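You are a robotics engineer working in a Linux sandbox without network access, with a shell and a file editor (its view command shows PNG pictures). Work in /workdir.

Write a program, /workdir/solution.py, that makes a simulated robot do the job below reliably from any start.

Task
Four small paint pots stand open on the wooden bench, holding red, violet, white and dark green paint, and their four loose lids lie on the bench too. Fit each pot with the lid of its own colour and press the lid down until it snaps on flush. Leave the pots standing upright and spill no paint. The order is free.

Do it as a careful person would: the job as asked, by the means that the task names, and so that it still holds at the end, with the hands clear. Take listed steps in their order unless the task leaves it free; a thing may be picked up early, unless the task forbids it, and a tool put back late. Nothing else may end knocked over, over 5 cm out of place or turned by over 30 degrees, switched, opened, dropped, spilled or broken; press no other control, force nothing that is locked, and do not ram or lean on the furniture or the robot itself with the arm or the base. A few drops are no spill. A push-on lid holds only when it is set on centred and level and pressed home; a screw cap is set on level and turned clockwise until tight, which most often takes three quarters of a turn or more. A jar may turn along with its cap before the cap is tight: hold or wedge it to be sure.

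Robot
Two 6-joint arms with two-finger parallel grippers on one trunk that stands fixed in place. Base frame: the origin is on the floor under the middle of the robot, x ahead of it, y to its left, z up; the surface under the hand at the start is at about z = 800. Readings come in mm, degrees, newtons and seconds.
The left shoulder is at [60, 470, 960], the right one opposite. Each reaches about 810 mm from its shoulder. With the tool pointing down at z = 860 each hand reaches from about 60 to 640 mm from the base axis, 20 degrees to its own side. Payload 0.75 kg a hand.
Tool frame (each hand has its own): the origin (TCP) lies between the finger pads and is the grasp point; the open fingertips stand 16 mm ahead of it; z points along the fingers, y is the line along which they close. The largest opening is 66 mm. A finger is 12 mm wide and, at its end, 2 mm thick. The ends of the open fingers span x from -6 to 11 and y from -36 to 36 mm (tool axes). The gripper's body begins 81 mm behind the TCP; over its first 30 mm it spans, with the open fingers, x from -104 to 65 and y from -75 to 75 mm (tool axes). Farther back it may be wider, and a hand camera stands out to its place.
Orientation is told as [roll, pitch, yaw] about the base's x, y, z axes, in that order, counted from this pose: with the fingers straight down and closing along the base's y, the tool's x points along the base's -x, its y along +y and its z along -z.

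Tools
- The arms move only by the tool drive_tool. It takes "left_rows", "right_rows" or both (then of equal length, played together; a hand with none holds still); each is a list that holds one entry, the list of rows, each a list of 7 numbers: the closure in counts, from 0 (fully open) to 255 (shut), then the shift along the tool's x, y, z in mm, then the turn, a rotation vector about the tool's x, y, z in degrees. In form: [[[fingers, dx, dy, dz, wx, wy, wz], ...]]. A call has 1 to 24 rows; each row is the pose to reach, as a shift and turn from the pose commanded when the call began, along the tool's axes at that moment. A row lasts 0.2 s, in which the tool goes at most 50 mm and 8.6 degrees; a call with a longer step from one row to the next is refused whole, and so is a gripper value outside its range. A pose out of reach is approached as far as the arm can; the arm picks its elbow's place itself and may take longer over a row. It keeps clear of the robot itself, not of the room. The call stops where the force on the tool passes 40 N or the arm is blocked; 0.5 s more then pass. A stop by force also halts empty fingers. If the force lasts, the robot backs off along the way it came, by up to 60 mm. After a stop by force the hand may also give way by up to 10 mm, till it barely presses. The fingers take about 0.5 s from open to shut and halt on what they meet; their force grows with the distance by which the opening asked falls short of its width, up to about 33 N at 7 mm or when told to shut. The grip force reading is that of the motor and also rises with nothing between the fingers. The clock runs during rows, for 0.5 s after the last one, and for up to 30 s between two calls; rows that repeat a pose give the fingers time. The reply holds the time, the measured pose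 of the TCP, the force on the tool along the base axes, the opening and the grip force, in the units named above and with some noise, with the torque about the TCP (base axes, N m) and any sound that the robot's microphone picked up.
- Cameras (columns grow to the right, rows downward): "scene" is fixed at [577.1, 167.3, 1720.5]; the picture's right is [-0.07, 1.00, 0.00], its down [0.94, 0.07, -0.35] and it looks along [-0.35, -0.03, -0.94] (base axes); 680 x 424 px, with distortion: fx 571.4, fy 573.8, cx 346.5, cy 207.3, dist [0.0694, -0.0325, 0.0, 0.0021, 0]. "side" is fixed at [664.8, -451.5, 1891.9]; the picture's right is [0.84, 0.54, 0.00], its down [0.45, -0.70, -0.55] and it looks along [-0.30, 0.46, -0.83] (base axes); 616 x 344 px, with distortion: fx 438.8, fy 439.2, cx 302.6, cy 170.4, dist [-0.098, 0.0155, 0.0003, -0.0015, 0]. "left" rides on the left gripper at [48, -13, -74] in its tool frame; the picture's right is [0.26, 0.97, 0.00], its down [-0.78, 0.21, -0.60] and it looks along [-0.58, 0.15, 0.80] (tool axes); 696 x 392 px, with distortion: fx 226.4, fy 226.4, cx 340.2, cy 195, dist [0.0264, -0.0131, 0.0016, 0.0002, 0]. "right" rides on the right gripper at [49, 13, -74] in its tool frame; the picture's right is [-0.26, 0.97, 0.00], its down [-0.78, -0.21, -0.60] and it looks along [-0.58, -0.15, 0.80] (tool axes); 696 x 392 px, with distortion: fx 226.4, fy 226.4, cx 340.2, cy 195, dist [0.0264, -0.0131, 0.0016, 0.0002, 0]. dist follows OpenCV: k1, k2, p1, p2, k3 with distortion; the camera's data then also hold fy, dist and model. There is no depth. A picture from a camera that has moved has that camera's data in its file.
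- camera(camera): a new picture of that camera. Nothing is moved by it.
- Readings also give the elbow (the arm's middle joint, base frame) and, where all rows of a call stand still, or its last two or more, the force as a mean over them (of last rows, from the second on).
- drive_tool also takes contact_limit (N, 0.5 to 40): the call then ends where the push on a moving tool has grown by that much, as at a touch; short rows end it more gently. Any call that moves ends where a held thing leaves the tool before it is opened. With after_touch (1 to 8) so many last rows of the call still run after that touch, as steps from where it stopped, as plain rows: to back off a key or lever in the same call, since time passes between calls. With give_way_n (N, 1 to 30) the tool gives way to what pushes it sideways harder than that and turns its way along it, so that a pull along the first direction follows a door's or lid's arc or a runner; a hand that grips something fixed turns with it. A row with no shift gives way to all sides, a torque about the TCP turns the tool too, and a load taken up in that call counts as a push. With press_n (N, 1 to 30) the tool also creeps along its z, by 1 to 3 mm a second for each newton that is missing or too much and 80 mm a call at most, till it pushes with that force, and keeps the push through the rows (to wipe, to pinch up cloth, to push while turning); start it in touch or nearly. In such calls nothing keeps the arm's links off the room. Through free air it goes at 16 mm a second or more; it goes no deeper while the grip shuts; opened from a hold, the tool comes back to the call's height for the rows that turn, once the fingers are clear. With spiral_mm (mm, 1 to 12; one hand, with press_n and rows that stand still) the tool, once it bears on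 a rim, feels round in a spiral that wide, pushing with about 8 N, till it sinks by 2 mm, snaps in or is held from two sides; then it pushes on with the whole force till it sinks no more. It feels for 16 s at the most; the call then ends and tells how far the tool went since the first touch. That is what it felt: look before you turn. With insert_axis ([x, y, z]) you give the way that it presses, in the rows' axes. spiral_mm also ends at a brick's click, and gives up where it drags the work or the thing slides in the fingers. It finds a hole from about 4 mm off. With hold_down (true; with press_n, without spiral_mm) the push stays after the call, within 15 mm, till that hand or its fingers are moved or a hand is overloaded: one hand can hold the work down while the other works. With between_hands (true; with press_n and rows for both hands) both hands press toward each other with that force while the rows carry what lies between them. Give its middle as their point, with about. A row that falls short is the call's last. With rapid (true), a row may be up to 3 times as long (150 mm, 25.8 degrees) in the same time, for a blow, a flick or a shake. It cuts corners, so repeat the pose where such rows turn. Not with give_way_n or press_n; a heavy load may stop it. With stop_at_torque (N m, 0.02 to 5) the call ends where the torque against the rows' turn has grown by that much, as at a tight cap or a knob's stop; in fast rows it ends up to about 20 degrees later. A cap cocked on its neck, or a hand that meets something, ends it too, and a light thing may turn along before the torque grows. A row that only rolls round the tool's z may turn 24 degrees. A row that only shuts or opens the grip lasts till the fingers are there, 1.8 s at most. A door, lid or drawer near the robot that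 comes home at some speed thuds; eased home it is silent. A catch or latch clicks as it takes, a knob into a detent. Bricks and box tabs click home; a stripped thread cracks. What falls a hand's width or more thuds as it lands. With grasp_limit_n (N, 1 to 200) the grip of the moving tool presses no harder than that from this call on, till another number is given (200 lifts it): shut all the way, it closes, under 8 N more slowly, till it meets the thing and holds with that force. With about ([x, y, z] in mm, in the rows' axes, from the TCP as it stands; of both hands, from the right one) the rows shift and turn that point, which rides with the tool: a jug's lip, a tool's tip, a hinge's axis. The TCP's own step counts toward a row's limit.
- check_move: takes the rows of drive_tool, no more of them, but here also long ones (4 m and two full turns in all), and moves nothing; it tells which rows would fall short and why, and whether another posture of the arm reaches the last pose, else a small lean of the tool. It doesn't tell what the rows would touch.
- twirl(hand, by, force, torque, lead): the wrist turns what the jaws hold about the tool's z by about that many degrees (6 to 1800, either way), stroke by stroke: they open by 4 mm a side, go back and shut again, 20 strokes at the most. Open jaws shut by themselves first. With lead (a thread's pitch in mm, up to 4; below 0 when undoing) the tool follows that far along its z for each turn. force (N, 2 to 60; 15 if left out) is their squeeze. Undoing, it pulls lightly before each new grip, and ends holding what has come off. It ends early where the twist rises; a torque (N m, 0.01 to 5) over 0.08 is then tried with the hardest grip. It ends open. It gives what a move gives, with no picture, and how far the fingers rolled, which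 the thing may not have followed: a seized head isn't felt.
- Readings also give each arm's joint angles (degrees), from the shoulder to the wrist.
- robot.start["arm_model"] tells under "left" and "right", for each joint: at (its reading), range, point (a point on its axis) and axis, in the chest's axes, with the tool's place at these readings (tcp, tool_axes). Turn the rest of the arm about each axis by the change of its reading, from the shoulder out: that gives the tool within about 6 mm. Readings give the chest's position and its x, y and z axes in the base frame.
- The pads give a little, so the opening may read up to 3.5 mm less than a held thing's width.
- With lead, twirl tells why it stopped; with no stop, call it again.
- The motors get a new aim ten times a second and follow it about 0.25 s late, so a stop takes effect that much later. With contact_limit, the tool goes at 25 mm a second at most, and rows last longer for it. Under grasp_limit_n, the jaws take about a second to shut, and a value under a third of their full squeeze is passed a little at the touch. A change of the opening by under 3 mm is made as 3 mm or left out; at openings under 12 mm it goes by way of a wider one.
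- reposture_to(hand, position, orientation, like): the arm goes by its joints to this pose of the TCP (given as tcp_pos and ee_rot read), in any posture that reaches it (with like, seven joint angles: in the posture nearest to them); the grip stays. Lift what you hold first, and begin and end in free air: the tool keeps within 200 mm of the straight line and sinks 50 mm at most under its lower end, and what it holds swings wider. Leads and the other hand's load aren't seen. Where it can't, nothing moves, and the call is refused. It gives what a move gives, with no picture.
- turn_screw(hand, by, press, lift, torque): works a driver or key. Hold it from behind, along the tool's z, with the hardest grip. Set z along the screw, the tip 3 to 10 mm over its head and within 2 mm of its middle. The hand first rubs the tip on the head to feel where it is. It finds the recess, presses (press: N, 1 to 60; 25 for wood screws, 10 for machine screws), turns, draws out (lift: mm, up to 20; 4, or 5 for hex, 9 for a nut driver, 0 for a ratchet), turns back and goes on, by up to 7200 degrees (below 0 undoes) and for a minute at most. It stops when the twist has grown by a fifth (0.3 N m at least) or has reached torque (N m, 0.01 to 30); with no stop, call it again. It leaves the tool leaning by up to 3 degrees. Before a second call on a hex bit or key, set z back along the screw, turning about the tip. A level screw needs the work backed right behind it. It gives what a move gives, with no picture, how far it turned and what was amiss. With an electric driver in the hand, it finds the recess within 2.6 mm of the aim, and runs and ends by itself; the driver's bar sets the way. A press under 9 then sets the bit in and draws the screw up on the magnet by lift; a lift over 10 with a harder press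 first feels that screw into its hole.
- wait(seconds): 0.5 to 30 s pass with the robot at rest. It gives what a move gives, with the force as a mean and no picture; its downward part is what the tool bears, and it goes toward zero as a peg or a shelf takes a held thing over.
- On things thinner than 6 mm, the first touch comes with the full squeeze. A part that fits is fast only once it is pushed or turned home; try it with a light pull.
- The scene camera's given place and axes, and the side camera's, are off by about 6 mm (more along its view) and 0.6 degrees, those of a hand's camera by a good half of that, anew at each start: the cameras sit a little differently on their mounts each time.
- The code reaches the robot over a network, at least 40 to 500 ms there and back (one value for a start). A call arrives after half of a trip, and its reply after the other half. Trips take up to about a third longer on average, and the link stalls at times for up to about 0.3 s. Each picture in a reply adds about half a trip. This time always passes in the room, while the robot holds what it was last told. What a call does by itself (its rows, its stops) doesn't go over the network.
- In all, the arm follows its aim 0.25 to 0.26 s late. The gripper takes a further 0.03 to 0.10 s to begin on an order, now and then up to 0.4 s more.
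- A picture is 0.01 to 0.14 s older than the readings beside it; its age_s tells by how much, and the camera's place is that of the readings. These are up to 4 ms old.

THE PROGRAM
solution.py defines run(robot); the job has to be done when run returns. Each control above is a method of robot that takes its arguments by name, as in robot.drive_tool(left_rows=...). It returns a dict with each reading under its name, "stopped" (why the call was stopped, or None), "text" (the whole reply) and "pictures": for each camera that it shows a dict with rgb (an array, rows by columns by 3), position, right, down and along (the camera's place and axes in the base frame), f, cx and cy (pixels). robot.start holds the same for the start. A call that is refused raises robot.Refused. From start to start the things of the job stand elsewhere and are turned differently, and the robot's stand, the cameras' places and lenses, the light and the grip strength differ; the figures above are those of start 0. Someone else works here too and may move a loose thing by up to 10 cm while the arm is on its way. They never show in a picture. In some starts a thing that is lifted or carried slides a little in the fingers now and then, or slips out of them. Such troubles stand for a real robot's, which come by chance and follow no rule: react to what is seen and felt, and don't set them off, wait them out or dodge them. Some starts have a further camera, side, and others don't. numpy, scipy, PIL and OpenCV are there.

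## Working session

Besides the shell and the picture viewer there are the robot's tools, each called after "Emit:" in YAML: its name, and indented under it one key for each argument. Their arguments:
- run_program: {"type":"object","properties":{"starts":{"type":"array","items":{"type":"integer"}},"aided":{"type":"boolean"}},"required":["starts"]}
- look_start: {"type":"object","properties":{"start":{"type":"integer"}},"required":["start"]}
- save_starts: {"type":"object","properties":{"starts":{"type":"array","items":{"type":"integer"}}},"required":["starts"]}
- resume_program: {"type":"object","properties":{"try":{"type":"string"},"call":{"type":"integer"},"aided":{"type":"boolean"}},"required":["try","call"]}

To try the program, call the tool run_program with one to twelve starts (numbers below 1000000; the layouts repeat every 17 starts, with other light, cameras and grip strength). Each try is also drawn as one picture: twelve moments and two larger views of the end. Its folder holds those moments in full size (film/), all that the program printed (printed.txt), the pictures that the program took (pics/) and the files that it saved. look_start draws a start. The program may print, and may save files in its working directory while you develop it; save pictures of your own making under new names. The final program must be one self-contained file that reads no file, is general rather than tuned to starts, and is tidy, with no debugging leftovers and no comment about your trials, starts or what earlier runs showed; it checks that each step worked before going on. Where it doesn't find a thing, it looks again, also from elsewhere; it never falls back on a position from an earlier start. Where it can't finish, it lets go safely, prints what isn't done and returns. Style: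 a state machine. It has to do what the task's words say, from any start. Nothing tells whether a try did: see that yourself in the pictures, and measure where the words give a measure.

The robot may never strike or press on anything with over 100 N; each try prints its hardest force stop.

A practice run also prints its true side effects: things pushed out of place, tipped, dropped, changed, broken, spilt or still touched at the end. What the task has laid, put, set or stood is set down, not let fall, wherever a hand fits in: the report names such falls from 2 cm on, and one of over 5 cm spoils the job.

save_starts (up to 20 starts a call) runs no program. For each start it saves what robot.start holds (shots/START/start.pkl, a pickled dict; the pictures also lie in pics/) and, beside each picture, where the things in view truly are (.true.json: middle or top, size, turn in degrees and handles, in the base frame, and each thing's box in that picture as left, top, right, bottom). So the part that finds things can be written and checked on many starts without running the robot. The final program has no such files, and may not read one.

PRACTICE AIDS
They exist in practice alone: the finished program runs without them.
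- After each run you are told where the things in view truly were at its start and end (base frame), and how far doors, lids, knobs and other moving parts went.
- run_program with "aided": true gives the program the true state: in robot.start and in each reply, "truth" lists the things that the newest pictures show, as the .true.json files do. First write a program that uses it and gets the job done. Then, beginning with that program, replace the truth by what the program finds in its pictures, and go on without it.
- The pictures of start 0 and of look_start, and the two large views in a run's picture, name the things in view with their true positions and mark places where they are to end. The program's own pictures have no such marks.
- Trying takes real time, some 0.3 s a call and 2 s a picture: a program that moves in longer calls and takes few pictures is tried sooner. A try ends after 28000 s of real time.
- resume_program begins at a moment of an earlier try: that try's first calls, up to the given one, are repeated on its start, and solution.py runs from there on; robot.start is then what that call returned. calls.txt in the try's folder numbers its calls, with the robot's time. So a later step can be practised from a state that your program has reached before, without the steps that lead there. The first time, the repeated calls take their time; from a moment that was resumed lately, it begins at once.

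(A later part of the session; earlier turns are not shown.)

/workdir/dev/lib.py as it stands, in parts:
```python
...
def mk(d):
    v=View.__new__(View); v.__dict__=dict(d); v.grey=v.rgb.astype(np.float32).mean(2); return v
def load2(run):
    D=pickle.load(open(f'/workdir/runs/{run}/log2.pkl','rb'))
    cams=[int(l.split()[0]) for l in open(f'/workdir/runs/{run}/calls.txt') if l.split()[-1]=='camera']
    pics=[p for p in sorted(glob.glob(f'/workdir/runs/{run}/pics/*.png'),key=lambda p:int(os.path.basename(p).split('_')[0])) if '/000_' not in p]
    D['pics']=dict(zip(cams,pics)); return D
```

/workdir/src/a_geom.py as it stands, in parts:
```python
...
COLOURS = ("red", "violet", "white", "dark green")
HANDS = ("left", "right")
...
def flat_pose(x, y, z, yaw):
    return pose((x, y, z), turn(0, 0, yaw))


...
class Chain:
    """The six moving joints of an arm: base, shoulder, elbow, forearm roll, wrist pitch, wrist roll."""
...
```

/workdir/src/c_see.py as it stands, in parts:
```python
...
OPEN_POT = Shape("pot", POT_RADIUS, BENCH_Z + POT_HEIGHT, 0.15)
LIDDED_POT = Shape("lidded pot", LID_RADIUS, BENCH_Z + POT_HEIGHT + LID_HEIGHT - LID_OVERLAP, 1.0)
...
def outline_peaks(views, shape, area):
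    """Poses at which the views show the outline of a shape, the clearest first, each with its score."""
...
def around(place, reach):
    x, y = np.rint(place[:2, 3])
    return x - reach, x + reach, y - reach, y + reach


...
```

Emit:
run_program:
  starts: [0,2]
  aided: true

```text
start 0: the program ran to its end; ended at 892 s after 477 calls; force stops 0; side effects: none; picture: runs/022_start0/film.png
truly, at the start (base frame, mm): red paint pot middle [411.0, 381.0, 830.0], turned -138.0 degrees; violet paint pot middle [467.0, 197.0, 830.0], turned 81.0 degrees; white paint pot middle [472.0, 10.0, 830.0], turned 154.0 degrees; dark green paint pot middle [460.0, -117.0, 830.0], turned -94.0 degrees; white pot lid middle [370.0, -90.0, 804.0], turned -90.0 degrees; dark green pot lid middle [370.0, 30.0, 804.0], turned -90.0 degrees; red pot lid middle [370.0, 150.0, 804.0], turned -90.0 degrees; violet pot lid middle [370.0, 270.0, 804.0], turned -90.0 degrees; agate burnisher middle [518.0, -210.0, 806.0], turned 90.0 degrees; fine brush middle [436.0, 242.0, 803.0], turned -105.0 degrees; varnish brush middle [547.0, -223.0, 806.0], turned 90.0 degrees; bole brush middle [575.0, -220.0, 805.0], turned 90.0 degrees; finished olive panel middle [615.0, -15.0, 809.0], turned -92.0 degrees; flat gesso brush middle [625.0, -220.0, 808.0], turned 90.0 degrees; gilded panel middle [615.0, 125.0, 809.0], turned -89.0 degrees; gesso lid middle [725.0, -140.0, 858.0], turned -90.0 degrees
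truly, at the end (base frame, mm): red paint pot middle [410.0, 381.0, 830.0], turned -137.0 degrees; violet paint pot middle [465.0, 198.0, 830.0], turned 81.0 degrees; white paint pot middle [470.0, 7.0, 830.0], turned 154.0 degrees; dark green paint pot middle [459.0, -118.0, 830.0], turned -94.0 degrees; red pot lid middle [410.0, 381.0, 860.0], turned -47.0 degrees; fine brush middle [436.0, 242.0, 803.0], turned -105.0 degrees; violet pot lid middle [465.0, 198.0, 860.0], turned 81.0 degrees; water mister trigger middle [575.0, -604.0, 980.0], turned to -0.0 degrees (shut 0.0, open 20.0); sanding block middle [570.0, -390.0, 815.0], turned 0.0 degrees; sponge middle [570.0, -470.0, 816.0]; dark green pot lid middle [459.0, -118.0, 860.0], turned -94.0 degrees; agate burnisher middle [518.0, -210.0, 806.0], turned 90.0 degrees; water mister middle [575.0, -635.0, 912.0], turned -90.0 degrees; teaspoon middle [565.0, -535.0, 807.0], turned 0.0 degrees; varnish brush middle [547.0, -223.0, 806.0], turned 90.0 degrees; stirring stick middle [515.0, -660.0, 802.0], turned -90.0 degrees
truly, parts that move: light box power button slides from 0 (shut) to 2 (open) mm: -0 at the start, -0 to -0 on the way, -0 at the end; water mister trigger turns from 0 (shut) to 20 (open) degrees: -0 at the start, -0 to -0 on the way, -0 at the end
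left (8, 0.7, '') 
    look 428  w65.5 [] 
    look 431  w65.5 [] 
    look 434  w65.5 [] 
    measure pot 3 [463.28 192.81 859.71] gap [-0.72 -0.19  0.11  0.   -0.   -2.41]
[434] find_lid violet left (8, 0.7, '') 
    look 437  w65.5 [] 
    look 440  w65.5 [] 
    measure lid 2 [333.82 -31.07 805.89] gap [-0.18 -0.07 -1.11 -0.22  0.42  1.24]
[440] grasp violet left (8, 0.7, '') c0.4 q[ 58.  53.  53.   7.  72. -74.]
    look 444  w65.5 [] 
    recognise [0.12, 0.23, 0.28, 0.43] [ 0.92  0.33  0.33  0.71 -0.1  -0.52]
    bear 0 F[ 2.8 -2.5  1.6] moved [ 0.69 -1.5   6.81] dq [ 0.   -0.62 -0.13  0.04  0.16  0.25]
    look 449 lid-goal [ 2.47 -2.25 -0.9  -1.3   2.01 -0.67] grip [ 0.1  0.4 -3.3 -0.5 -2.9 -0.3] w52.6 [0.37, 0.45] 
[450] bring violet left (8, 0.7, '') 
    look 453 lid-goal [16.71 -1.98 28.39  0.59  1.01  0.04] grip [ 0.3  0.5 -3.5 -0.  -1.8 -0.1] w52.6 [0.52, 0.52] 
    measure pot 1 [463.2  192.97 859.78] gap [-0.08  0.16  0.07  0.    0.   -0.33]
[453] set_on violet left (8, 0.7, '') c0.0 q[35. 29. 84. -4. 62. 31.]
    line_up 2 calls [ 0.15 -0.06  0.   -0.34 -0.14  0.17] gap 7.5
    bear 0 F[ 4.  -2.   1.3] moved [ 1.15 -0.05  3.99] dq [-0.06 -0.49  0.05 -0.04 -0.16 -0.07]
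    look 461 lid-goal [0.27 0.68 1.68 0.35 0.48 0.14] grip [ 0.2  0.5 -3.4  0.4 -1.1 -0.1] w52.6 [0.5, 0.5] 
[461] press violet left (8, 0.7, '') 
    bear 8 F[-2.4  1.1 12.1] moved [-1.71  0.81 -2.6 ] dq [ 0.05  0.08  0.37 -0.03 -0.1  -0.01]
    look 464 lid-goal [-1.55  1.56 -0.75  0.96 -0.09  0.5 ] grip [-0.   0.5 -3.3  0.9 -1.9  0.3] w52.6 [0.51, 0.51] 
    bear 14 F[ 7.7 -4.5 19.6] moved [-1.7   0.71 -2.79] dq [ 0.02  0.08  0.42  0.07 -0.2  -0.08]
    look 467 lid-goal [-1.54  1.62 -0.8   0.8  -0.37  0.57] grip [-0.   0.4 -3.3  0.8 -2.2  0.3] w52.6 [0.5, 0.5] 
    bear 20 F[-1.6  1.7 19.5] moved [-1.69  0.91 -2.89] dq [-0.03  0.04  0.52  0.17 -0.31 -0.18]
    look 470 lid-goal [-1.67  1.68 -0.92  0.64 -0.48  0.46] grip [-0.   0.4 -3.2  0.8 -2.4  0.3] w52.6 [0.5, 0.5] 
       heard: snap
    bear 26 F[ 4.4 -3.4 26.1] moved [-1.8   1.21 -4.19] dq [-0.06  0.23  0.44  0.18 -0.19 -0.1 ]
[472] release violet left (8, 0.7, '') 
[474] check violet left (8, 0.7, '') 
    look 476  w65.5 [] 
    recognise [0.2, 0.24, 0.28, 0.54] [-2.21  1.88 -0.48 -0.94 -0.61  0.08]
The violet pot is closed.
[476] choose violet left (8, 0.7, '') 
[476] finish violet left (8, 0.7, '') 
calls 477 real 1256 {('pick', 'red'): 3, ('pick', 'violet'): 3, ('pick', 'white'): 1, ('pick', 'dark green'): 1}

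start 2: the program ran to its end; ended at 1676 s after 899 calls; force stops 1, the hardest at 40 N; side effects: pot was pushed out of place; picture: runs/022_start2/film.png
truly, at the start (base frame, mm): red paint pot middle [466.0, 331.0, 830.0], turned 89.0 degrees; violet paint pot middle [453.0, 77.0, 830.0], turned -90.0 degrees; white paint pot middle [451.0, -81.0, 830.0], turned 18.0 degrees; dark green paint pot middle [423.0, -256.0, 830.0], turned -3.0 degrees; violet pot lid middle [370.0, 220.0, 804.0], turned -90.0 degrees; white pot lid middle [370.0, -140.0, 804.0], turned -90.0 degrees; red pot lid middle [370.0, 100.0, 804.0], turned -90.0 degrees; dark green pot lid middle [370.0, -20.0, 804.0], turned -90.0 degrees; fine brush middle [490.0, 34.0, 803.0], turned 85.0 degrees; agate burnisher middle [518.0, -260.0, 806.0], turned 90.0 degrees; gessoed panel middle [615.0, 215.0, 809.0], turned -91.0 degrees; varnish brush middle [547.0, -273.0, 806.0], turned 90.0 degrees; gilded panel middle [615.0, 75.0, 809.0], turned -89.0 degrees; bole brush middle [575.0, -270.0, 805.0], turned 90.0 degrees; bare lime panel middle [615.0, 355.0, 809.0], turned -88.0 degrees; finished olive panel middle [615.0, -65.0, 809.0], turned -92.0 degrees
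truly, at the end (base frame, mm): red paint pot middle [466.0, 331.0, 830.0], turned 90.0 degrees; violet paint pot middle [413.0, 43.0, 830.0], turned -88.0 degrees; white paint pot middle [451.0, -81.0, 830.0], turned 18.0 degrees; dark green paint pot middle [421.0, -255.0, 830.0], turned -2.0 degrees; red pot lid middle [466.0, 331.0, 860.0], turned 0.0 degrees; dark green pot lid middle [421.0, -255.0, 860.0], turned 178.0 degrees; agate burnisher middle [518.0, -260.0, 806.0], turned 90.0 degrees; sanding block middle [570.0, -440.0, 815.0], turned 0.0 degrees; water mister trigger middle [575.0, -654.0, 980.0], turned to -0.0 degrees (shut 0.0, open 20.0); sponge middle [570.0, -520.0, 816.0]; varnish brush middle [547.0, -273.0, 806.0], turned 90.0 degrees; bole brush middle [575.0, -270.0, 805.0], turned 90.0 degrees; white pot lid middle [451.0, -81.0, 860.0], turned -162.0 degrees; bare lime panel middle [615.0, 355.0, 809.0], turned -88.0 degrees; teaspoon middle [565.0, -585.0, 807.0], turned 0.0 degrees
truly, parts that move: water mister trigger turns from 0 (shut) to 20 (open) degrees: -0 at the start, -0 to -0 on the way, -0 at the end; light box power button slides from 0 (shut) to 2 (open) mm: -0 at the start, -0 to -0 on the way, -0 at the end
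w65.5 [] 
    look 781  w65.7 [] 
    look 784  w65.7 [] 
    look 787  w65.7 [] 
    look 790  w65.7 [] 
    look 793  w65.7 [] 
     seen lid10/vio[412, 39]0.78 lid10/whi[447, -85]0.68 lid10/red[467, 326]0.60 lid10/whi[451, -82]0.76 lid10/vio[414, 43]0.69 pot3/dar[419, -254]0.66 pot3/Non[404, -3]0.42
     pots {'red': [467, 326], 'whi': [451, -82], 'dar': [422, -254]} lids {'vio': [412, 39, 863]}
[793] choose dark green left (0, 6.1, '') 
[793] search dark green left (0, 6.1, '') 
    look 796  w65.7 [] 
    look 799  w65.7 [] 
    look 802  w65.7 [] 
    look 805  w65.7 [] 
    look 808  w65.7 [] 
    look 811  w65.7 [] 
    look 814  w65.7 [] 
    look 818  w65.5 [] 
    look 821  w65.5 [] 
    look 824  w65.5 [] 
    look 827  w65.5 [] 
    look 830  w65.5 [] 
    look 833  w65.5 [] 
    look 836  w65.5 [] 
     seen lid10/vio[412, 39]0.75 lid10/red[468, 326]0.70 lid10/whi[447, -85]0.47 lid10/whi[451, -83]0.83 lid10/vio[414, 43]0.71 lid10/dar[421, -256]0.70
     pots {'red': [468, 326], 'whi': [451, -83], 'dar': [421, -256]} lids {'vio': [412, 39, 863]}
[836] choose dark green right (0, 6.1, '') 
[836] search dark green right (0, 6.1, '') 
    look 839  w65.5 [] 
    look 842  w65.5 [] 
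    look 845  w65.5 [] 
    look 848  w65.5 [] 
    look 851  w65.5 [] 
    look 855  w65.7 [] 
    look 858  w65.7 [] 
    look 861  w65.7 [] 
    look 864  w65.7 [] 
    look 867  w65.7 [] 
     seen lid10/vio[412, 39]0.70 lid10/red[467, 326]0.67 lid10/whi[447, -85]0.47 lid10/whi[451, -82]0.76 lid10/dar[420, -256]0.72 lid10/vio[414, 43]0.46
     pots {'red': [467, 326], 'whi': [451, -82], 'dar': [420, -256]} lids {'vio': [412, 39, 863]}
[867] choose dark green left (0, 6.1, '') 
[867] search dark green left (0, 6.1, '') 
    look 870  w65.7 [] 
    look 873  w65.7 [] 
    look 876  w65.7 [] 
    look 879  w65.7 [] 
    look 882  w65.7 [] 
    look 886  w65.5 [] 
    look 889  w65.5 [] 
    look 892  w65.5 [] 
    look 895  w65.5 [] 
    look 898  w65.5 [] 
     seen lid10/vio[412, 39]0.77 lid10/whi[447, -85]0.68 lid10/red[468, 326]0.61 lid10/whi[451, -82]0.77 lid10/vio[414, 43]0.69 lid10/dar[420, -255]0.65
     pots {'red': [468, 326], 'whi': [451, -82], 'dar': [420, -255]} lids {'vio': [412, 39, 863]}
[898] choose dark green right (0, 6.1, '') 
[898] finish dark green right (0, 6.1, '') 
Not done: the violet pot is not closed.
calls 899 real 3039 {('pick', 'white'): 3, ('pick', 'red'): 3, ('pick', 'dark green'): 3, 'setback': 3, 'search': 10, ('pick', 'violet'): 1}
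```

```bash
cd /workdir; grep -v "^    look [0-9]*  w" runs/022_start2/printed.txt | sed -E 's/ +/ /g' | cut -c1-200 | head -150
```

```text
[0] prepare None left None 
 seen pot3/vio[452, 73]0.75 pot3/red[467, 325]0.65 pot3/whi[448, -86]0.62 lid3/vio[370, 217]0.82 lid3/red[369, 96]0.73 lid3/dar[367, -23]0.64 lid3/whi[366, -144]0.46 pot3/dar[424, -257]0.78 lid3/whi[3
 pots {'red': [467, 325], 'vio': [452, 73], 'whi': [451, -82], 'dar': [424, -257]} lids {'red': [369, 96, 807], 'vio': [370, 217, 807], 'whi': [371, -140, 807], 'dar': [371, -20, 807]}
[63] choose None right None 
[63] find_pot white right (0, 0.3, '') 
 measure pot 3 [451.2 -81.49 860.3 ] gap [-0.8 -1.49 0.7 0. -0. -4.52]
[72] find_lid white right (0, 0.3, '') 
 measure lid 2 [ 370.51 -140.38 806.75] gap [-0.49 -0.38 -0.25 -0. -0. -0.09]
[78] grasp white right (0, 0.3, '') c0.3 q[47. 31. 93. 0. 56. 50.]
 measure lid 1 [ 370.77 -140.31 806.85] gap [ 0.26 0.06 0.1 -0.05 -0.03 -0.09]
 bear 0 F[-5.1 -6.6 2.4] moved [0.52 0.41 4.05] dq [ 0.01 -0.55 0.07 -0.07 0.08 0.05]
 look 87 lid-goal [ 0.54 0.65 0.23 -0.31 -0.79 -0.23] grip [-0.6 0.1 0.3 0. -0.7 -0.1] w52.7 [0.7, 0.7] 
[88] turn_over white right (0, 0.3, '') 
 recognise [0.19, 0.16, 0.26, 0.23] None
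 FAKE [0.81] [-3.87 -3.55 1.9 2.55 -1.59 1.35]
 reach left 4 calls [ 0.89 -0.43 -0.19 -0.13 -0.09 -0.12] [ 39. 18. 121. 119. 64. 33.]
 recognise [0.17, 0.16, 0.25, 0.23] None
 FAKE [0.83] [-0.56 0.31 -0.09 1.6 -0.44 -1.48]
 reach left 4 calls [-0.99 -2.3 4.91 -0.46 -0.68 0.22] [ 42. 19. 117. 118. 61. 35.]
 recognise [0.2, 0.18, 0.23, 0.25] None
 FAKE [0.8] [-0.23 0.61 -0.47 -0.98 -0.59 0. ]
 reach left 4 calls [-0.01 -0.08 -1.78 0.12 0.06 -0.17] [ 43. 21. 116. 119. 61. 34.]
 reach right 2 calls [-0.67 -0.1 0.25 -0.11 0.21 0.02] [ 39. 20. 120. 122. 66. -53.]
 look 116 lid-goal [-40.86 151.03 182.07 -67.35 65.34 68.27] grip [0. 0. 0. 0. 0. 0.] w52.5 [] 
[116] put_down white left (0, 0.3, '') 
 bear 0 F[-12. 7.8 0.4] moved [-0.34 -0.44 1.85] dq [ 0.04 -0.24 0.04 0.06 0.11 0. ]
[121] choose white left (0, 0.3, '') 
[121] find_pot red left (0, 0.2, '') 
 measure pot 3 [467.59 326.6 859.8 ] gap [ 0.59 0.6 0.2 -0. -0. -9.01]
[130] find_lid red left (0, 0.2, '') 
 measure lid 2 [368.81 97.01 806.8 ] gap [-0.19 0.01 -0.2 -0. 0. -0.7 ]
[136] grasp red left (0, 0.2, '') c0.6 q[50. 36. 84. -2. 61. 50.]
 measure lid 1 [368.58 97.08 806.59] gap [-0.24 0.07 -0.22 -0.02 0.04 -0.22]
 bear 0 F[-10.9 14.2 -0.9] moved [ 0.19 -0.5 4.72] dq [-0.02 -0.7 0.26 0.12 -0.09 -0.05]
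 look 145 lid-goal [ 0.16 -0.52 0.56 -0.25 -0.46 -0.38] grip [-0.2 0.7 -0. -0.3 -0.6 -0.3] w52.7 [0.77, 0.77] 
[146] turn_over red left (0, 0.2, '') 
 recognise [0.18, 0.16, 0.18, 0.18] None
 FAKE [0.74] [ 5.68 10.66 -1.11 2.45 -2.76 3.49]
 reach right 3 calls [-0.65 0.2 -1.13 -0.17 -0.15 0.24] [ 37. 25. 115. 119. 71. -55.]
 recognise [0.12, 0.1, 0.15, 0.15] None
 FAKE [0.86] [ 0.32 1.98 0.35 0.32 -1.25 -4.16]
 reach right 2 calls [-0.21 -0.3 0.16 0. -0.01 0.2 ] [ 41. 25. 115. 126. 67. -59.]
 recognise [0.15, 0.09, 0.19, 0.11] None
 FAKE [0.76] [ 0.84 -2.74 0.57 -2.86 0.91 -0.3 ]
 reach right 3 calls [-0.78 -0.51 -1.19 0.03 0.16 0.21] [ 42. 24. 113. 125. 63. -56.]
 reach left 4 calls [ 1.72 0.2 1.63 -0.23 0.15 0.36] [ 39. 20. 120. 120. 67. 33.]
 look 171 lid-goal [ -28.85 -101.32 182.02 90.29 -3.49 2.95] grip [0. 0. 0. 0. 0. 0.] w51.9 [] 
[171] put_down red right (0, 0.2, '') 
 bear 0 F[-6. -8.1 0.1] moved [-0.55 -0.29 1.85] dq [ 0.08 -0.32 0.06 -0.14 0.28 0.39]
[176] choose red right (0, 0.2, '') 
[176] find_pot dark green right (0, 1.6, '') 
 measure pot 3 [ 422.78 -256.33 859.75] gap [-1.22 -0.33 0.15 -0. -0. -3.24]
[185] find_lid dark green right (0, 1.6, '') 
 measure lid 2 [370.65 -20.3 806.88] gap [ 0.65 -0.3 -0.12 -0. 0. -0.26]
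[191] grasp dark green right (0, 1.6, '') c0.4 q[ 55. 48. 61. 0. 71. -31.]
 measure lid 1 [370.58 -20.14 806.82] gap [-0.07 0.16 -0.06 -0.04 -0.03 0. ]
 bear 0 F[-10.9 -15.6 0.8] moved [-0.39 0.13 4.17] dq [ 0.04 -0.47 0.07 0.01 0.27 -0.12]
 look 200 lid-goal [ 0.21 0.61 -0.01 0.19 0.26 -0.21] grip [-0.9 0.2 0.2 0.2 -0.2 -0.1] w52.7 [0.73, 0.73] 
[201] bring dark green right (0, 1.6, '') 
 look 204 lid-goal [ 0.97 22.59 28.24 0.01 -0.05 0.02] grip [-1. 0.2 0.2 0.2 -0.1 -0.2] w52.7 [0.69, 0.69] 
 measure pot 1 [ 422.92 -256.19 859.89] gap [ 0.13 0.14 0.14 -0. -0. -0.12]
[204] set_on dark green right (0, 1.6, '') c0.0 q[ 31. 21. 99. 0. 60. -52.]
 line_up 3 calls [ 0.13 0.4 0. 0.44 -0.37 0.15] gap 6.6
 bear 0 F[-3.8 -1.8 8.5] moved [ 2.05 1.12 10.09] dq [-0.07 -1.38 0.03 0.15 -0.14 -0.35]
 look 213 lid-goal [ 1.41 0.69 3.72 0.48 -0.86 -1.94] grip [-1.3 0.2 -4.2 0.2 0.3 -2.4] w52.3 [0.49, 0.67] 
[213] bring dark green right (0, 1.6, '') 
 STOP 215 stopped in row 16 (right hand): the held thing left the tool; the commanded pose is now the measured one
bring: the lid has slipped out of the fingers
[215] recover dark green right (0, 1.6, '') 
[216] choose dark green right (0, 1.6, '') 
[216] search dark green right (0, 1.6, '') 
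 seen pot3/vio[452, 73]0.71 lid3/vio[370, 217]0.80 pot3/whi[448, -84]0.59 pot3/red[467, 325]0.58 lid3/whi[447, 179]0.57 pot3/whi[451, -82]0.62 pot3/dar[440, -253]0.60 pot3/vio[453, 76]0.56 lid3/whi[32
 pots {'red': [467, 325], 'vio': [452, 73], 'whi': [451, -82], 'dar': [440, -253]} lids {'vio': [370, 217, 807], 'whi': [447, 179, 807], 'red': [326, -211, 807]}
[247] choose dark green left (0, 1.6, '') 
[247] search dark green left (0, 1.6, '') 
 seen pot3/vio[451, 73]0.67 pot3/red[466, 326]0.61 lid3/vio[370, 217]0.73 lid3/whi[447, 179]0.51 lid3/Non[321, -205]0.42 pot3/whi[452, -82]0.58 lid10/dar[438, -250]0.56 lid3/Non[326, -209]0.49
 pots {'red': [466, 326], 'vio': [451, 73], 'whi': [452, -82], 'dar': [440, -253]} lids {'vio': [370, 217, 807], 'whi': [447, 179, 807], 'red': [326, -209, 807], 'dar': [438, -250, 863]}
[290] choose dark green right (0, 1.6, '') 
[291] find_pot violet left (8, 0.7, '') 
 measure pot 3 [452.04 72.88 859.64] gap [ 0.04 -0.12 0.04 -0. -0. -0.91]
[301] find_lid violet left (8, 0.7, '') 
 measure lid 2 [370.66 216.73 806.76] gap [-0.34 -0.27 -0.24 0. 0. -0.77]
[307] grasp violet left (8, 0.7, '') c0.4 q[ 36. 21. 112. 8. 44. -61.]
 measure lid 1 [371.09 216.71 807.04] gap [ 0.42 -0.03 0.29 0. 0.05 0. ]
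 bear 0 F[-6.2 5. 6.1] moved [ 1.33 -0.5 4.83] dq [-0.05 -0.62 -0.14 -0.08 0.34 0.44]
 look 316 lid-goal [ 2.34 -1.34 -0.07 -1.06 -0.01 -0.1 ] grip [-0.4 0.7 -0.5 0.2 -0.9 -0.4] w52.5 [0.73, 0.73] 
[317] bring violet left (8, 0.7, '') 
 look 320 lid-goal [ -0.42 -19.29 29.62 -1.93 0.04 -0.23] grip [-0.5 0.7 -0.8 0.1 -2.8 -0.5] w52.5 [0.59, 0.59] 
 measure pot 1 [452.11 73.03 859.57] gap [ 0.07 0.15 -0.07 -0. 0. -0.38]
[320] set_on violet left (8, 0.7, '') c0.0 q[ 43. 43. 60. 4. 74. -48.]
 line_up 4 calls [-0.19 0.05 0. -0.07 -0.54 -0.12] gap 4.8
 bear 0 F[-9.5 10.4 -2.5] moved [ 0.42 -0.39 4.47] dq [ 0.05 -0.66 0.37 -0.15 -0.36 0.06]
 look 330 lid-goal [-0.86 0.16 2.96 -1.35 -0.53 -0.3 ] grip [-0.6 0.7 -0.7 0. -4.1 -0.6] w52.5 [0.64, 0.64] 
[330] press violet left (8, 0.7, '') 
 bear 8 F[-7.1 6.4 10. ] moved [-0.11 0. -0.01] dq [ 0.06 -0.02 0.04 -0.15 -0.02 0.09]
 look 333 lid-goal [-0.98 0.02 2.71 -1.62 -0.8 -0.33] grip [-0.5 0.7 -0.8 0.2 -4.5 -0.5] w52.5 [0.66, 0.66] 
 bear 14 F[ 15.4 -15.8 21.6] moved [-0.2 0.23 -0.59] dq [ 0.07 -0.46 0.99 -0.2 -1.02 0.01]
 look 336 lid-goal [-2.29 1.21 -0.51 -1.65 -1.21 -0.29] grip [-0.8 0.6 -0.3 0.6 -4.5 -0.4] w52.7 [0.66, 0.66] 
 bear 20 F[ 4. -3. 20.6] moved [-1.52 1.17 -4.08] dq [ 0.03 -0.24 1.24 0.01 -1. -0. ]
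 look 339 lid-goal [-2.5 1.2 -0.69 -1.07 -1.11 -0.19] grip [-0.6 0.7 -0.2 0.7 -3.8 -0.5] w52.5 [0.64, 0.64] 
 bear 26 F[ 1.2 -0.5 24.8] moved [-1.8 1.64 -4.09] dq [-0.04 -0.14 1.05 0.14 -0.63 0.1 ]
 look 342 lid-goal [-2.67 2. -0.77 -0.8 -0.8 0.01] grip [-0.7 0.7 0. 0.6 -3.7 -0.5] w52.5 [0.64, 0.64] 
 bear 32 F[ 12. -11.3 33.3] moved [-1.91 1.74 -4.3 ] dq [-0.01 -0.1 1.02 0.07 -0.57 0.04]
 STOP 344 stopped (left hand): the force on the tool passed its limit at 40 N (the readings are from after the stop); the commanded pose is now the measured one
 look 345 lid-goal [-2.9 1.94 -0.87 -0.68 -0.29 0.02] grip [-0.7 0.6 0.3 0.1 -3.6 -0.4] w52.7 [0.64, 0.64] 
 bear 38 F[ 11.7 -11.6 9.3] moved [-2.01 1.55 -4.49] dq [ 0.01 -0.19 1.23 0.07 -0.83 0.06]
 look 348 lid-goal [-2.82 2.1 -0.75 -0.57 -0.19 -0.03] grip [-0.8 0.7 0.4 -0.1 -3.5 -0.4] w52.7 [0.65, 0.65] 
 bear 44 F[-12.2 11.7 5.6] moved [-2.31 2.04 -4.4 ] dq [-0.03 -0.16 1.14 0.14 -0.56 0. ]
 look 351 lid-goal [-3.39 2.63 -0.73 -0.55 -0.08 -0. ] grip [-0.8 0.6 0.4 -0. -3.6 -0.4] w52.7 [0.63, 0.63] 
[352] bring violet left (8, 0.7, '') 
 look 355 lid-goal [ 5.43 -24.32 82.2 -4.98 -4.62 -0.07] grip [-0.9 0.6 0.5 -0.2 -3.6 -0.6] w52.7 [0.68, 0.68] 
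 measure pot 1 None
[355] find_pot violet left (8, 0.7, '') 
 look 358 lid-goal [ 51.11 -7.39 95.83 -12.77 -4.55 0.01] grip [-0.8 0.7 0.4 -0.4 -3.5 -0.5] w52.7 [0.73, 0.73] 
 look 361 lid-goal [-42.86 -20.67 153.11 -13.08 -4.82 -0.28] grip [-0.8 0.6 0.4 -0.3 -3.7 -0.4] w52.7 [0.58, 0.58] 
 look 364 lid-goal [-19.63 -21.77 149.47 -12.52 -4.02 -0.49] grip [-0.7 0.7 0.4 -0.5 -3.5 -0.6] w52.7 [0.65, 0.65] 
 measure pot 3 None
find_pot: the violet pot is not where it was seen
[364] recover violet left (8, 0.7, '') 
[364] put_down violet left (8, 0.7, '') 
 bear 0 F[ 13.4 -16.3 12. ] moved [ 16.11 -18.79 60.69] dq [ 0.06 -5.28 -2.01 -0.31 -0.8 0.34]
[369] choose violet left (8, 0.7, '') 
[369] search violet left (8, 0.7, '') 
 seen lid10/vio[411, 38]0.70 pot3/red[467, 325]0.59 lid3/whi[447, 179]0.58 pot3/dar[438, -250]0.62 pot3/whi[451, -82]0.58 lid10/vio[413, 42]0.42
 pots {'red': [467, 325], 'whi': [451, -82], 'dar': [438, -250]} lids {'whi': [447, 179, 807], 'red': [326, -209, 807], 'dar': [438, -250, 863], 'vio': [411, 38, 863]}
[400] choose violet right (8, 0.7, '') 
[400] search violet right (8, 0.7, '') 
 seen lid10/vio[410, 38]0.78 pot3/whi[448, -84]0.56 pot3/red[467, 325]0.55 lid3/whi[447, 179]0.57 lid10/vio[413, 42]0.67 pot3/whi[451, -82]0.65 pot3/dar[440, -253]0.59 lid3/whi[326, -211]0.75
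 pots {'red': [467, 325], 'whi': [451, -82], 'dar': [440, -253]} lids {'whi': [447, 179, 807], 'red': [326, -211, 807], 'dar': [438, -250, 863], 'vio': [410, 38, 863]}
[431] choose violet left (8, 0.7, '') 
[431] search violet left (8, 0.7, '') 
 seen lid10/vio[411, 38]0.76 pot3/red[467, 325]0.62 lid3/whi[447, 179]0.54 lid10/vio[413, 42]0.70 pot3/whi[451, -81]0.58 lid10/dar[438, -249]0.57 lid3/Non[326, -211]0.52
 pots {'red': [467, 325], 'whi': [451, -81], 'dar': [440, -253]} lids {'whi': [447, 179, 807], 'red': [326, -211, 807], 'dar': [438, -249, 863], 'vio': [411, 38, 863]}
[474] choose violet right (8, 0.7, '') 
[474] search violet right (8, 0.7, '') 
 seen lid10/vio[411, 38]0.71 pot3/red[467, 325]0.61 lid3/whi[447, 179]0.58 pot3/dar[438, -250]0.63 pot3/whi[451, -82]0.60
 pots {'red': [467, 325], 'whi': [451, -82], 'dar': [438, -250]} lids {'whi': [447, 179, 807], 'red': [326, -211, 807], 'dar': [438, -249, 863], 'vio': [411, 38, 863]}
[505] choose violet left (8, 0.7, '') 
[505] find_lid white left (0, 3.1, 'RELAY') 
 measure lid 2 [446.55 178.23 804.02] gap [ 0.55 0.23 -2.98 7.16 2.41 0.13]
[511] grasp white left (0, 3.1, 'RELAY') c1.1 q[ 39. 41. 76. -6. 70. -48.]
 recognise [0.26, 0.15, 0.18, 0.19] None
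 measure lid 1 [446.67 178.46 803.73] gap [ 0.12 0.23 -0.29 0.02 0.18 -1.25]
 bear 0 F[-1.7 1. 9.5] moved [ 0.46 -0.25 8.29] dq [-0.02 -0.84 -0.19 0.06 0.81 0.28]
 look 520 lid-goal [ 2.13 -0.64 3.5 -0.16 0.15 -1.15] grip [0. 0. 0. 0. 0. 0.] w52.7 [] 
[521] turn_over white left (0, 3.1, 'RELAY') 
 recognise [0.25, 0.49, 0.24, 0.32] [ 2.36 -4.14 -0.22 -0.94 0.19 -0.59]
 reach right 3 calls [ 0.71 0.33 0.3 0.26 0.02 -0.15] [ 37. 19. 121. 121. 66. -52.]
 recognise [0.25, 0.46, 0.15, 0.2] [ 0.3 2.26 -0.04 -0.21 0.38 -1.14]
 reach right 4 calls [-0.45 -0.69 -2.51 -0.21 0.34 0.37] [ 40. 21. 119. 123. 63. -52.]
```

```bash
cd /workdir; grep -v "^    look [0-9]*  w" runs/022_start2/printed.txt | sed -E 's/ +/ /g' | cut -c1-170 | sed -n 150,290p | grep -v "seen\|pots {\|search\|choose"; cd dev; cat > t25.py <<'EOF'
from lib import *
D=load2(sys.argv[1]); c=sys.argv[2]; a,b=map(int,sys.argv[3:5])
for e in D['log']:
    if e['kind']=='look' and a<=e['n']<=b:
        T=e['truth']; l,p=T[c+' pot lid'],T[c+' paint pot']; print(e['n'],e['state'],l['centre'],l.get('tilt'),l['yaw'],'|',p['centre'],p.get('tilt'),p['yaw'])
EOF
python3 t25.py 022_start2 violet 318 380; sed -n 326,352p ../runs/022_start2/calls.txt
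```

```text
 reach right 4 calls [-0.45 -0.69 -2.51 -0.21 0.34 0.37] [ 40. 21. 119. 123. 63. -52.]
 recognise [0.23, 0.45, 0.14, 0.2] [-0.04 1.09 0.46 1.82 -0.02 -0.45]
 reach right 4 calls [ 0.07 -0.38 -2.67 -0.3 0.25 0.04] [ 42. 23. 117. 127. 63. -54.]
 reach left 3 calls [-0.54 -0.27 -0.05 0.29 -0.21 -0.05] [ 39. 20. 119. 119. 67. 33.]
 look 549 lid-goal [-107.84 -193.88 184.8 65.05 -77.17 58.37] grip [ 0.2 -0.5 0. 1.7 -1.5 0.3] w52.5 [0.4, 0.39] 
[549] put_down white right (0, 3.1, 'RELAY') 
 bear 0 F[-0.2 1.2 3.1] moved [1.05 0.6 5.67] dq [-0.09 -0.36 -0.45 0.09 0.62 0.42]
[554] find_pot white right (8, 0.4, '') 
 measure pot 3 [451.27 -81.55 860.15] gap [ 0.27 0.45 0.55 -0. -0. -4.49]
[563] find_lid white right (8, 0.4, '') 
 measure lid 2 [329.49 1.76 806.96] gap [-0.51 -0.24 -0.04 -0.19 0.37 0.14]
[569] grasp white right (8, 0.4, '') c0.0 q[61. 42. 73. -2. 58. 21.]
 recognise [0.2, 0.45, 0.12, 0.22] [-0.19 -0.5 -0.44 1.36 -0.82 0.28]
 bear 0 F[ -9.6 -14.1 2.4] moved [-0.78 -0.57 4.95] dq [ 0. -0.71 0.31 0.14 0.25 0.07]
 look 578 lid-goal [-0.26 0.67 0.67 1.17 -0.97 0.19] grip [ 0.7 0.1 -0.3 -0.4 -0.1 -0. ] w52.7 [0.36, 0.36] 
[579] bring white right (8, 0.4, '') 
 look 582 lid-goal [17.71 6.5 28.17 -0.45 -0.53 -0.04] grip [ 0.9 0.2 -0.3 -0.9 -0.5 0. ] w52.7 [0.5, 0.5] 
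 measure pot 1 [451.35 -81.52 860.24] gap [ 0.08 0.03 0.09 -0. 0. -0.29]
[582] set_on white right (8, 0.4, '') c0.0 q[46. 40. 66. -3. 67. 33.]
 line_up 4 calls [ 0.37 -0.21 0. 0.36 -0.69 -0.36] gap 6.3
 bear 0 F[3.6 5.3 1.9] moved [0.54 0.87 4.11] dq [ 0.01 -0.35 -0.14 0.03 0.06 0.06]
 look 592 lid-goal [ 0.23 -0.18 1.31 0.2 0.14 -0.37] grip [ 1. 0.2 -0.5 -0.7 0.3 0. ] w52.7 [0.51, 0.51] 
[592] press white right (8, 0.4, '') 
 bear 8 F[ 4.5 5.4 10.9] moved [-0.4 -0.6 -0.7] dq [-0.03 -0.05 0.22 0.06 -0.09 -0.05]
 look 595 lid-goal [-0.17 -0.62 0.51 0.13 0.11 -0.52] grip [ 0.9 0.1 -0.4 -0.8 0.1 -0.1] w52.7 [0.5, 0.5] 
 heard: snap
 bear 14 F[ 8.1 8.7 18.8] moved [-0.7 -0.5 -1.7] dq [-0.01 -0.02 0.37 0.08 -0.27 -0.22]
[597] release white right (8, 0.4, '') 
[599] check white right (8, 0.4, '') 
 recognise [0.26, 0.55, 0.14, 0.19] [-0.81 -0.75 0.73 0.19 -1.08 -0.09]
The white pot is closed.
[601] find_lid red right (0, 2.9, 'RELAY') 
 measure lid 2 [ 325.96 -210.41 803.65] gap [-0.04 -0.41 -3.35 -7.6 -2.89 -0.7 ]
[607] grasp red right (0, 2.9, 'RELAY') c1.1 q[ 48. 22. 112. -9. 51. -31.]
 recognise [0.12, 0.14, 0.1, 0.09] None
 measure lid 1 [ 326.25 -210.03 803.06] gap [ 0.29 0.39 -0.59 -0.11 0.04 0.43]
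 bear 0 F[-4.5 -5.2 16.7] moved [0.21 0.65 9.15] dq [-0.05 -1.35 -0.06 0.33 0.9 -1.08]
 look 616 lid-goal [-2.33 2.29 3.48 -0.31 0.61 1.2 ] grip [0. 0. 0. 0. 0. 0.] w52.7 [] 
[617] turn_over red right (0, 2.9, 'RELAY') 
 recognise [0.22, 0.27, 0.24, 0.56] [-3.25 -1. -0.02 2.18 -0.7 -3.71]
 reach left 1 calls [-0.33 0.06 0.14 0.24 -0.07 0.01] [ 37. 20. 118. 113. 67. 37.]
 recognise [0.18, 0.29, 0.25, 0.61] [-0.2 -0.15 -0.18 -0.34 0.27 -2.93]
 reach left 1 calls [-0.29 0.32 -1.05 0.15 0.02 -0.16] [ 39. 23. 114. 111. 68. 40.]
 recognise [0.2, 0.24, 0.25, 0.65] [-0.13 -0.07 0.34 -0.17 0.31 -1.36]
 reach left 1 calls [-0.35 -0.41 -1.08 0.07 -0.04 0.13] [ 40. 25. 111. 111. 68. 41.]
 reach right 1 calls [-0.66 0.57 -0.44 -0.11 -0.19 0.01] [ 39. 20. 120. 121. 66. -53.]
 look 636 lid-goal [ 2.46 225.11 184.94 -80.1 9.34 -9.37] grip [-0.9 1.1 2. 1.3 -0.2 0.1] w52.7 [0.52, 0.58] 
[636] put_down red left (0, 2.9, 'RELAY') 
 bear 0 F[ 4.4 -6.8 2.3] moved [-0.59 -0.24 4.1 ] dq [ 0.01 -0.56 0.25 0.15 0.06 0.21]
[642] find_pot red left (8, 0.4, '') 
 measure pot 3 [467.6 326.44 859.9 ] gap [ 0.6 1.44 0.3 0. -0. -1.46]
[651] find_lid red left (8, 0.4, '') 
 measure lid 2 [329.52 -2.37 806.43] gap [ 0.52 0.63 -0.57 0.01 0.31 0.56]
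[657] grasp red left (8, 0.4, '') c0.0 q[61. 42. 73. -4. 59. 19.]
 recognise [0.19, 0.26, 0.21, 0.55] [-0.41 0.84 0.69 -0.55 0.92 -0.29]
 bear 0 F[-4.2 6.9 2.3] moved [-0.29 0.11 4.87] dq [ 0.07 -0.63 0.2 -0.15 0.21 0.49]
 look 666 lid-goal [ 0.88 0.15 0.43 -0.78 0.67 -0.24] grip [ 0.3 0.9 -0.7 -0. -0.2 -0.2] w52.7 [0.53, 0.52] 
[667] bring red left (8, 0.4, '') 
 look 670 lid-goal [17.05 -0.69 28. -0.77 -4.04 1.33] grip [-0.4 0.9 -1.2 -0.5 -4.3 1.1] w52.7 [0.45, 0.47] 
 measure pot 1 [467.61 326.54 859.93] gap [ 0.01 0.09 0.02 0. 0. -0.73]
[670] set_on red left (8, 0.4, '') c0.0 q[ 21. 18. 103. -5. 53. 22.]
 line_up 4 calls [ 0.4 0.15 0. 0.04 -0.33 -0.01] gap 6.9
 bear 0 F[-3.7 1.3 -1.4] moved [ 0.52 -0.32 3.01] dq [ 0.03 -0.4 -0.01 -0.02 0.02 0.06]
 look 680 lid-goal [-0.28 0.33 0.82 0.59 -0.11 0.49] grip [-0.2 1. -1.6 -0.1 -4.4 1.6] w52.7 [0.48, 0.48] 
[680] press red left (8, 0.4, '') 
 bear 8 F[ 3.3 0.5 11.5] moved [-0.1 0.1 -0.2] dq [-0.02 0.05 -0.04 0.04 0.08 -0.05]
 look 683 lid-goal [-0.45 0.53 0.17 0.68 0.19 0.61] grip [-0.2 1.1 -1.7 -0. -4.1 1.8] w52.7 [0.49, 0.49] 
 bear 14 F[ 7.9 -3.9 18.8] moved [-0.18 0.31 -0.69] dq [-0.09 0.05 0.07 0.15 -0.06 -0.16]
 heard: snap
 look 686 lid-goal [-0.64 0.35 -0.65 0.26 0.83 0.72] grip [-0.4 1. -1.5 -0.3 -3.5 1.7] w52.7 [0.47, 0.47] 
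[687] release red left (8, 0.4, '') 
[689] check red left (8, 0.4, '') 
 recognise [0.33, 0.28, 0.22, 0.56] [-0.34 0.52 -1.06 -0.55 -0.15 0.72]
The red pot is closed.
[692] find_lid dark green right (8, 3.9, '') 
 measure lid 2 [ 438.92 -249.81 860.12] gap [ 0.92 -0.81 -2.88 2.2 4.79 0.4 ]
[698] grasp dark green right (8, 3.9, '') c5.6 q[28. 21. 99. 4. 55. 7.]
 recognise [0.5, 0.27, 0.3, 0.27] [ 1.09 0.42 1.8 -4.56 1.69 -1.24]
 reach right 4 calls [-1.34 -0.84 -0.71 -0.18 0.24 -0.37] [30. 23. 95. 0. 61. 13.]
 look 710 lid-goal [ 0.25 0.62 5.71 -7.22 5. -2.8 ] grip [-0.2 0.6 3.4 -0.9 3.9 -1.6] w52.7 [0.39, 0.49] 
grasp: the fingers hold only the edge of the dark green lid
[711] recover dark green right (8, 3.9, '') 
[713] find_lid dark green right (0, 6.1, '') 
 measure lid 2 [ 439.73 -249. 860.36] gap [ 0.81 0.81 0.24 0.24 6.99 -5.45]
[719] grasp dark green right (0, 6.1, '') c3.9 q[26. 29. 85. 9. 74. 10.]
 recognise [0.63, 0.26, 0.35, 0.27] [ 0.17 -0.6 3.1 -4.59 -1.32 1.25]
 reach right 4 calls [ 0.06 0.39 -0.91 0.09 0.09 0.09] [28. 30. 84. 4. 76. 13.]
 look 731 lid-goal [-0.9 -0.26 3.22 -5.86 -3.15 2.19] grip [-0. 0.3 0.7 -2. -1.7 0.5] w52.5 [0.64, 0.65] 
[732] bring dark green right (0, 6.1, '') 
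[732] find_pot dark green right (0, 6.1, '') 
 look 735 lid-goal [-15.09 84.34 70.17 -2.97 3.59 0.11] grip [-0.7 0.5 2.5 -3.3 2.1 0.7] w52.5 [0.54, 0.54] 
 look 738 lid-goal [ 46.9 -72.28 101.79 -6.23 12.21 0.72] grip [-0.6 0.5 2.2 -3.1 1.7 0.9] w52.5 [0.63, 0.63] 
 look 741 lid-goal [-67.93 -27.17 42.23 -10.79 21.47 1.18] grip [-0.6 0.5 2. -4. 2.2 0.7] w52.5 [0.69, 0.69] 
 measure pot 3 [ 422.47 -254.98 859.94] gap [-0.53 0.02 0.34 -0. -0. -2.01]
[741] set_on dark green right (0, 6.1, '') c0.0 q[29. 24. 93. 3. 64. 10.]
 line_up 6 calls [-0.13 0.41 0. -0.21 -0.21 0.07] gap 7.8
 bear 0 F[-9.3 -4.3 0.1] moved [0.83 1.01 6.02] dq [ 0.08 -0.75 -0.12 -0.05 0.18 0.04]
 look 753 lid-goal [-0.63 0.55 3.64 -0.08 -0.82 0.27] grip [-0.4 0.5 1.7 -3.8 1.4 0.9] w52.5 [0.53, 0.53] 
[753] press dark green right (0, 6.1, '') 
 bear 8 F[ 7.4 3.4 15.6] moved [ 0.3 -0.1 -0.4] dq [-0.03 0.07 -0.03 0. -0.05 -0.04]
 look 756 lid-goal [-0.33 0.44 3.31 0.02 -1.55 0.2 ] grip [-0.4 0.5 1.6 -3.7 0.7 0.8] w52.5 [0.53, 0.53] 
 heard: snap
 bear 14 F[ 8.6 3.9 14.8] moved [-0.69 -1.2 -3.89] dq [-0.04 0.47 0.09 -0.13 -0.02 0.43]
[758] release dark green right (0, 6.1, '') 
[760] check dark green right (0, 6.1, '') 
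 recognise [0.63, 0.33, 0.32, 0.33] [-1.42 -0.77 -0.08 0.43 -0.79 -0.17]
The dark green pot is closed.
[898] finish dark green right (0, 6.1, '') 
Not done: the violet pot is not closed.
320 bring [452.0, 58.0, 890.0] 1 -90.0 | [453.0, 77.0, 830.0] 0 -90.0
330 set_on [452.0, 78.0, 863.0] 1 -90.0 | [453.0, 77.0, 830.0] 0 -90.0
333 press [452.0, 77.0, 863.0] 1 -90.0 | [453.0, 77.0, 830.0] 0 -90.0
336 press [451.0, 78.0, 860.0] 1 -90.0 | [451.0, 78.0, 830.0] 0 -90.0
339 press [450.0, 79.0, 860.0] 1 -90.0 | [450.0, 79.0, 830.0] 0 -90.0
342 press [450.0, 79.0, 860.0] 1 -90.0 | [450.0, 79.0, 830.0] 0 -90.0
345 press [450.0, 79.0, 860.0] 0 -90.0 | [450.0, 79.0, 830.0] 0 -90.0
348 press [450.0, 79.0, 860.0] 0 -90.0 | [450.0, 79.0, 830.0] 0 -90.0
351 press [449.0, 80.0, 860.0] 0 -90.0 | [449.0, 80.0, 830.0] 0 -90.0
355 bring [458.0, 53.0, 943.0] 6 -90.0 | [461.0, 50.0, 913.0] 6 -90.0
358 find_pot [504.0, 70.0, 957.0] 13 -91.0 | [506.0, 64.0, 928.0] 13 -91.0
361 find_pot [410.0, 55.0, 1014.0] 13 -91.0 | [412.0, 49.0, 985.0] 13 -91.0
364 find_pot [433.0, 55.0, 1010.0] 13 -91.0 | [435.0, 48.0, 981.0] 13 -91.0
372 search [412.0, 42.0, 860.0] 0 -88.0 | [412.0, 42.0, 830.0] 0 -88.0
375 search [412.0, 42.0, 860.0] 0 -88.0 | [412.0, 42.0, 830.0] 0 -88.0
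378 search [412.0, 42.0, 860.0] 0 -88.0 | [412.0, 42.0, 830.0] 0 -88.0
326 621.6 s drive_tool
327 623.2 s drive_tool
328 625.2 s drive_tool
329 626.4 s wait
330 626.6 s camera
331 629.1 s drive_tool
332 630.3 s wait
333 630.5 s camera
334 633.1 s drive_tool
335 634.3 s wait
336 634.6 s camera
337 637.1 s drive_tool
338 638.4 s wait
339 638.7 s camera
340 641.2 s drive_tool
341 642.4 s wait
342 642.6 s camera
343 645.2 s drive_tool
344 646.3 s wait
345 646.5 s camera
346 649.0 s drive_tool
347 650.2 s wait
348 650.4 s camera
349 652.9 s drive_tool
350 654.1 s wait
351 654.4 s camera
352 656.5 s drive_tool
```

```bash
cd /workdir/dev; cat > t26.py <<'EOF'
from lib import *
# scores of both pot outlines at each true pot, for each group of views
for run in sys.argv[1:]:
    D=load2(run); L=[e for e in D['log'] if e['kind']=='look' and e['state'] in ('prepare','search','find_pot','find_lid')]
    ch={h:Chain(D['start'],h) for h in HANDS}
    groups=[]
    for e in L:
        if groups and groups[-1][-1]['hand']==e['hand'] and groups[-1][-1]['state']==e['state'] and e['n']-groups[-1][-1]['n']<6: groups[-1].append(e)
        else: groups.append([e])
    for g in groups:
        if g[0]['state']=='prepare': continue
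        V=[mk(e['view']) for e in g]; T=g[-1]['truth']; s=f"{g[0]['n']} {g[0]['state'][:8]} {g[0]['hand'][0]}{len(g)}"
        for c in COLOURS:
            p,l=T[c+' paint pot']['centre'],T[c+' pot lid']['centre']; on=np.hypot(p[0]-l[0],p[1]-l[1])<30 and 850<l[2]<870
            P=flat_pose(*(l if on else p)[:2],860,0)
            sc=[]
            for sh in (OPEN_POT,LIDDED_POT):
                pk=outline_peaks(V,sh,around(P,16)); sc.append(pk[0][1] if pk else 0)
            if max(sc)>0: s+=f" | {c[:3]} {'LID' if on else 'opn'} {sc[0]:.2f} {sc[1]:.2f}"
        print(s)
EOF
python3 t26.py 022_start2 022_start0 2>&1 | cut -c1-150
```

```text
66 find_pot r3 | vio opn 0.63 0.00 | whi opn 0.52 0.00
75 find_lid r2 | whi opn 0.58 0.00
124 find_pot l3 | red opn 0.69 0.00
133 find_lid l2 | vio opn 0.61 0.00
179 find_pot r3 | whi opn 0.48 0.00 | dar opn 0.83 0.00
188 find_lid r2 | vio opn 0.52 0.00 | whi opn 0.43 0.00
219 search r5 | vio opn 0.56 0.00 | whi opn 0.62 0.00 | dar LID 0.60 0.56
235 search l12 | red opn 0.62 0.00 | vio opn 0.72 0.00 | whi opn 0.62 0.00
272 search r7 | whi opn 0.58 0.00 | dar LID 0.54 0.56
295 find_pot l3 | vio opn 0.76 0.00 | whi opn 0.56 0.00
304 find_lid l2 | vio opn 0.57 0.00
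358 find_pot l3
372 search l5 | red opn 0.59 0.00 | vio LID 0.59 0.70
388 search r10 | vio LID 0.61 0.70 | whi opn 0.64 0.00 | dar LID 0.61 0.56
419 search l12 | red opn 0.61 0.00 | vio LID 0.68 0.81 | whi opn 0.59 0.00
456 search r12 | vio LID 0.59 0.71 | whi opn 0.59 0.00 | dar LID 0.62 0.58
493 search l5 | red opn 0.61 0.00 | vio LID 0.57 0.71
508 find_lid l2 | vio LID 0.51 0.61
557 find_pot r3 | whi opn 0.55 0.00 | dar LID 0.48 0.50
566 find_lid r2 | vio LID 0.61 0.69
604 find_lid r2 | vio LID 0.00 0.43 | whi LID 0.00 0.47 | dar LID 0.63 0.52
645 find_pot l3 | red opn 0.68 0.00
654 find_lid l2 | vio LID 0.50 0.59 | whi LID 0.45 0.70
695 find_lid r2 | dar LID 0.59 0.47
716 find_lid r2 | dar LID 0.64 0.61
735 find_pot r3 | dar opn 0.79 0.00
765 search r5 | vio LID 0.59 0.69 | whi LID 0.51 0.76 | dar LID 0.66 0.64
781 search l12 | red LID 0.64 0.71 | vio LID 0.67 0.81 | whi LID 0.50 0.74
818 search r12 | vio LID 0.60 0.73 | whi LID 0.44 0.82 | dar LID 0.63 0.74
855 search l10 | red LID 0.61 0.68 | vio LID 0.65 0.81 | whi LID 0.49 0.73
886 search r5 | vio LID 0.59 0.69 | whi LID 0.47 0.77 | dar LID 0.64 0.65
67 find_pot l3 | red opn 0.73 0.00
76 find_lid l2 | vio opn 0.62 0.00
119 find_pot l3 | vio opn 0.69 0.00 | whi opn 0.51 0.00
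128 find_lid l2
171 find_pot r3 | whi opn 0.66 0.00
180 find_lid r2 | dar opn 0.67 0.00
218 find_pot r3 | whi LID 0.53 0.76 | dar opn 0.85 0.00
227 find_lid r2 | whi LID 0.52 0.77
267 find_lid r2 | whi LID 0.00 0.56
312 find_pot l3 | red opn 0.72 0.00
321 find_lid l2 | whi LID 0.50 0.78
383 find_lid r2 | dar LID 0.60 0.61
428 find_pot l3 | vio opn 0.71 0.00
437 find_lid l2
```

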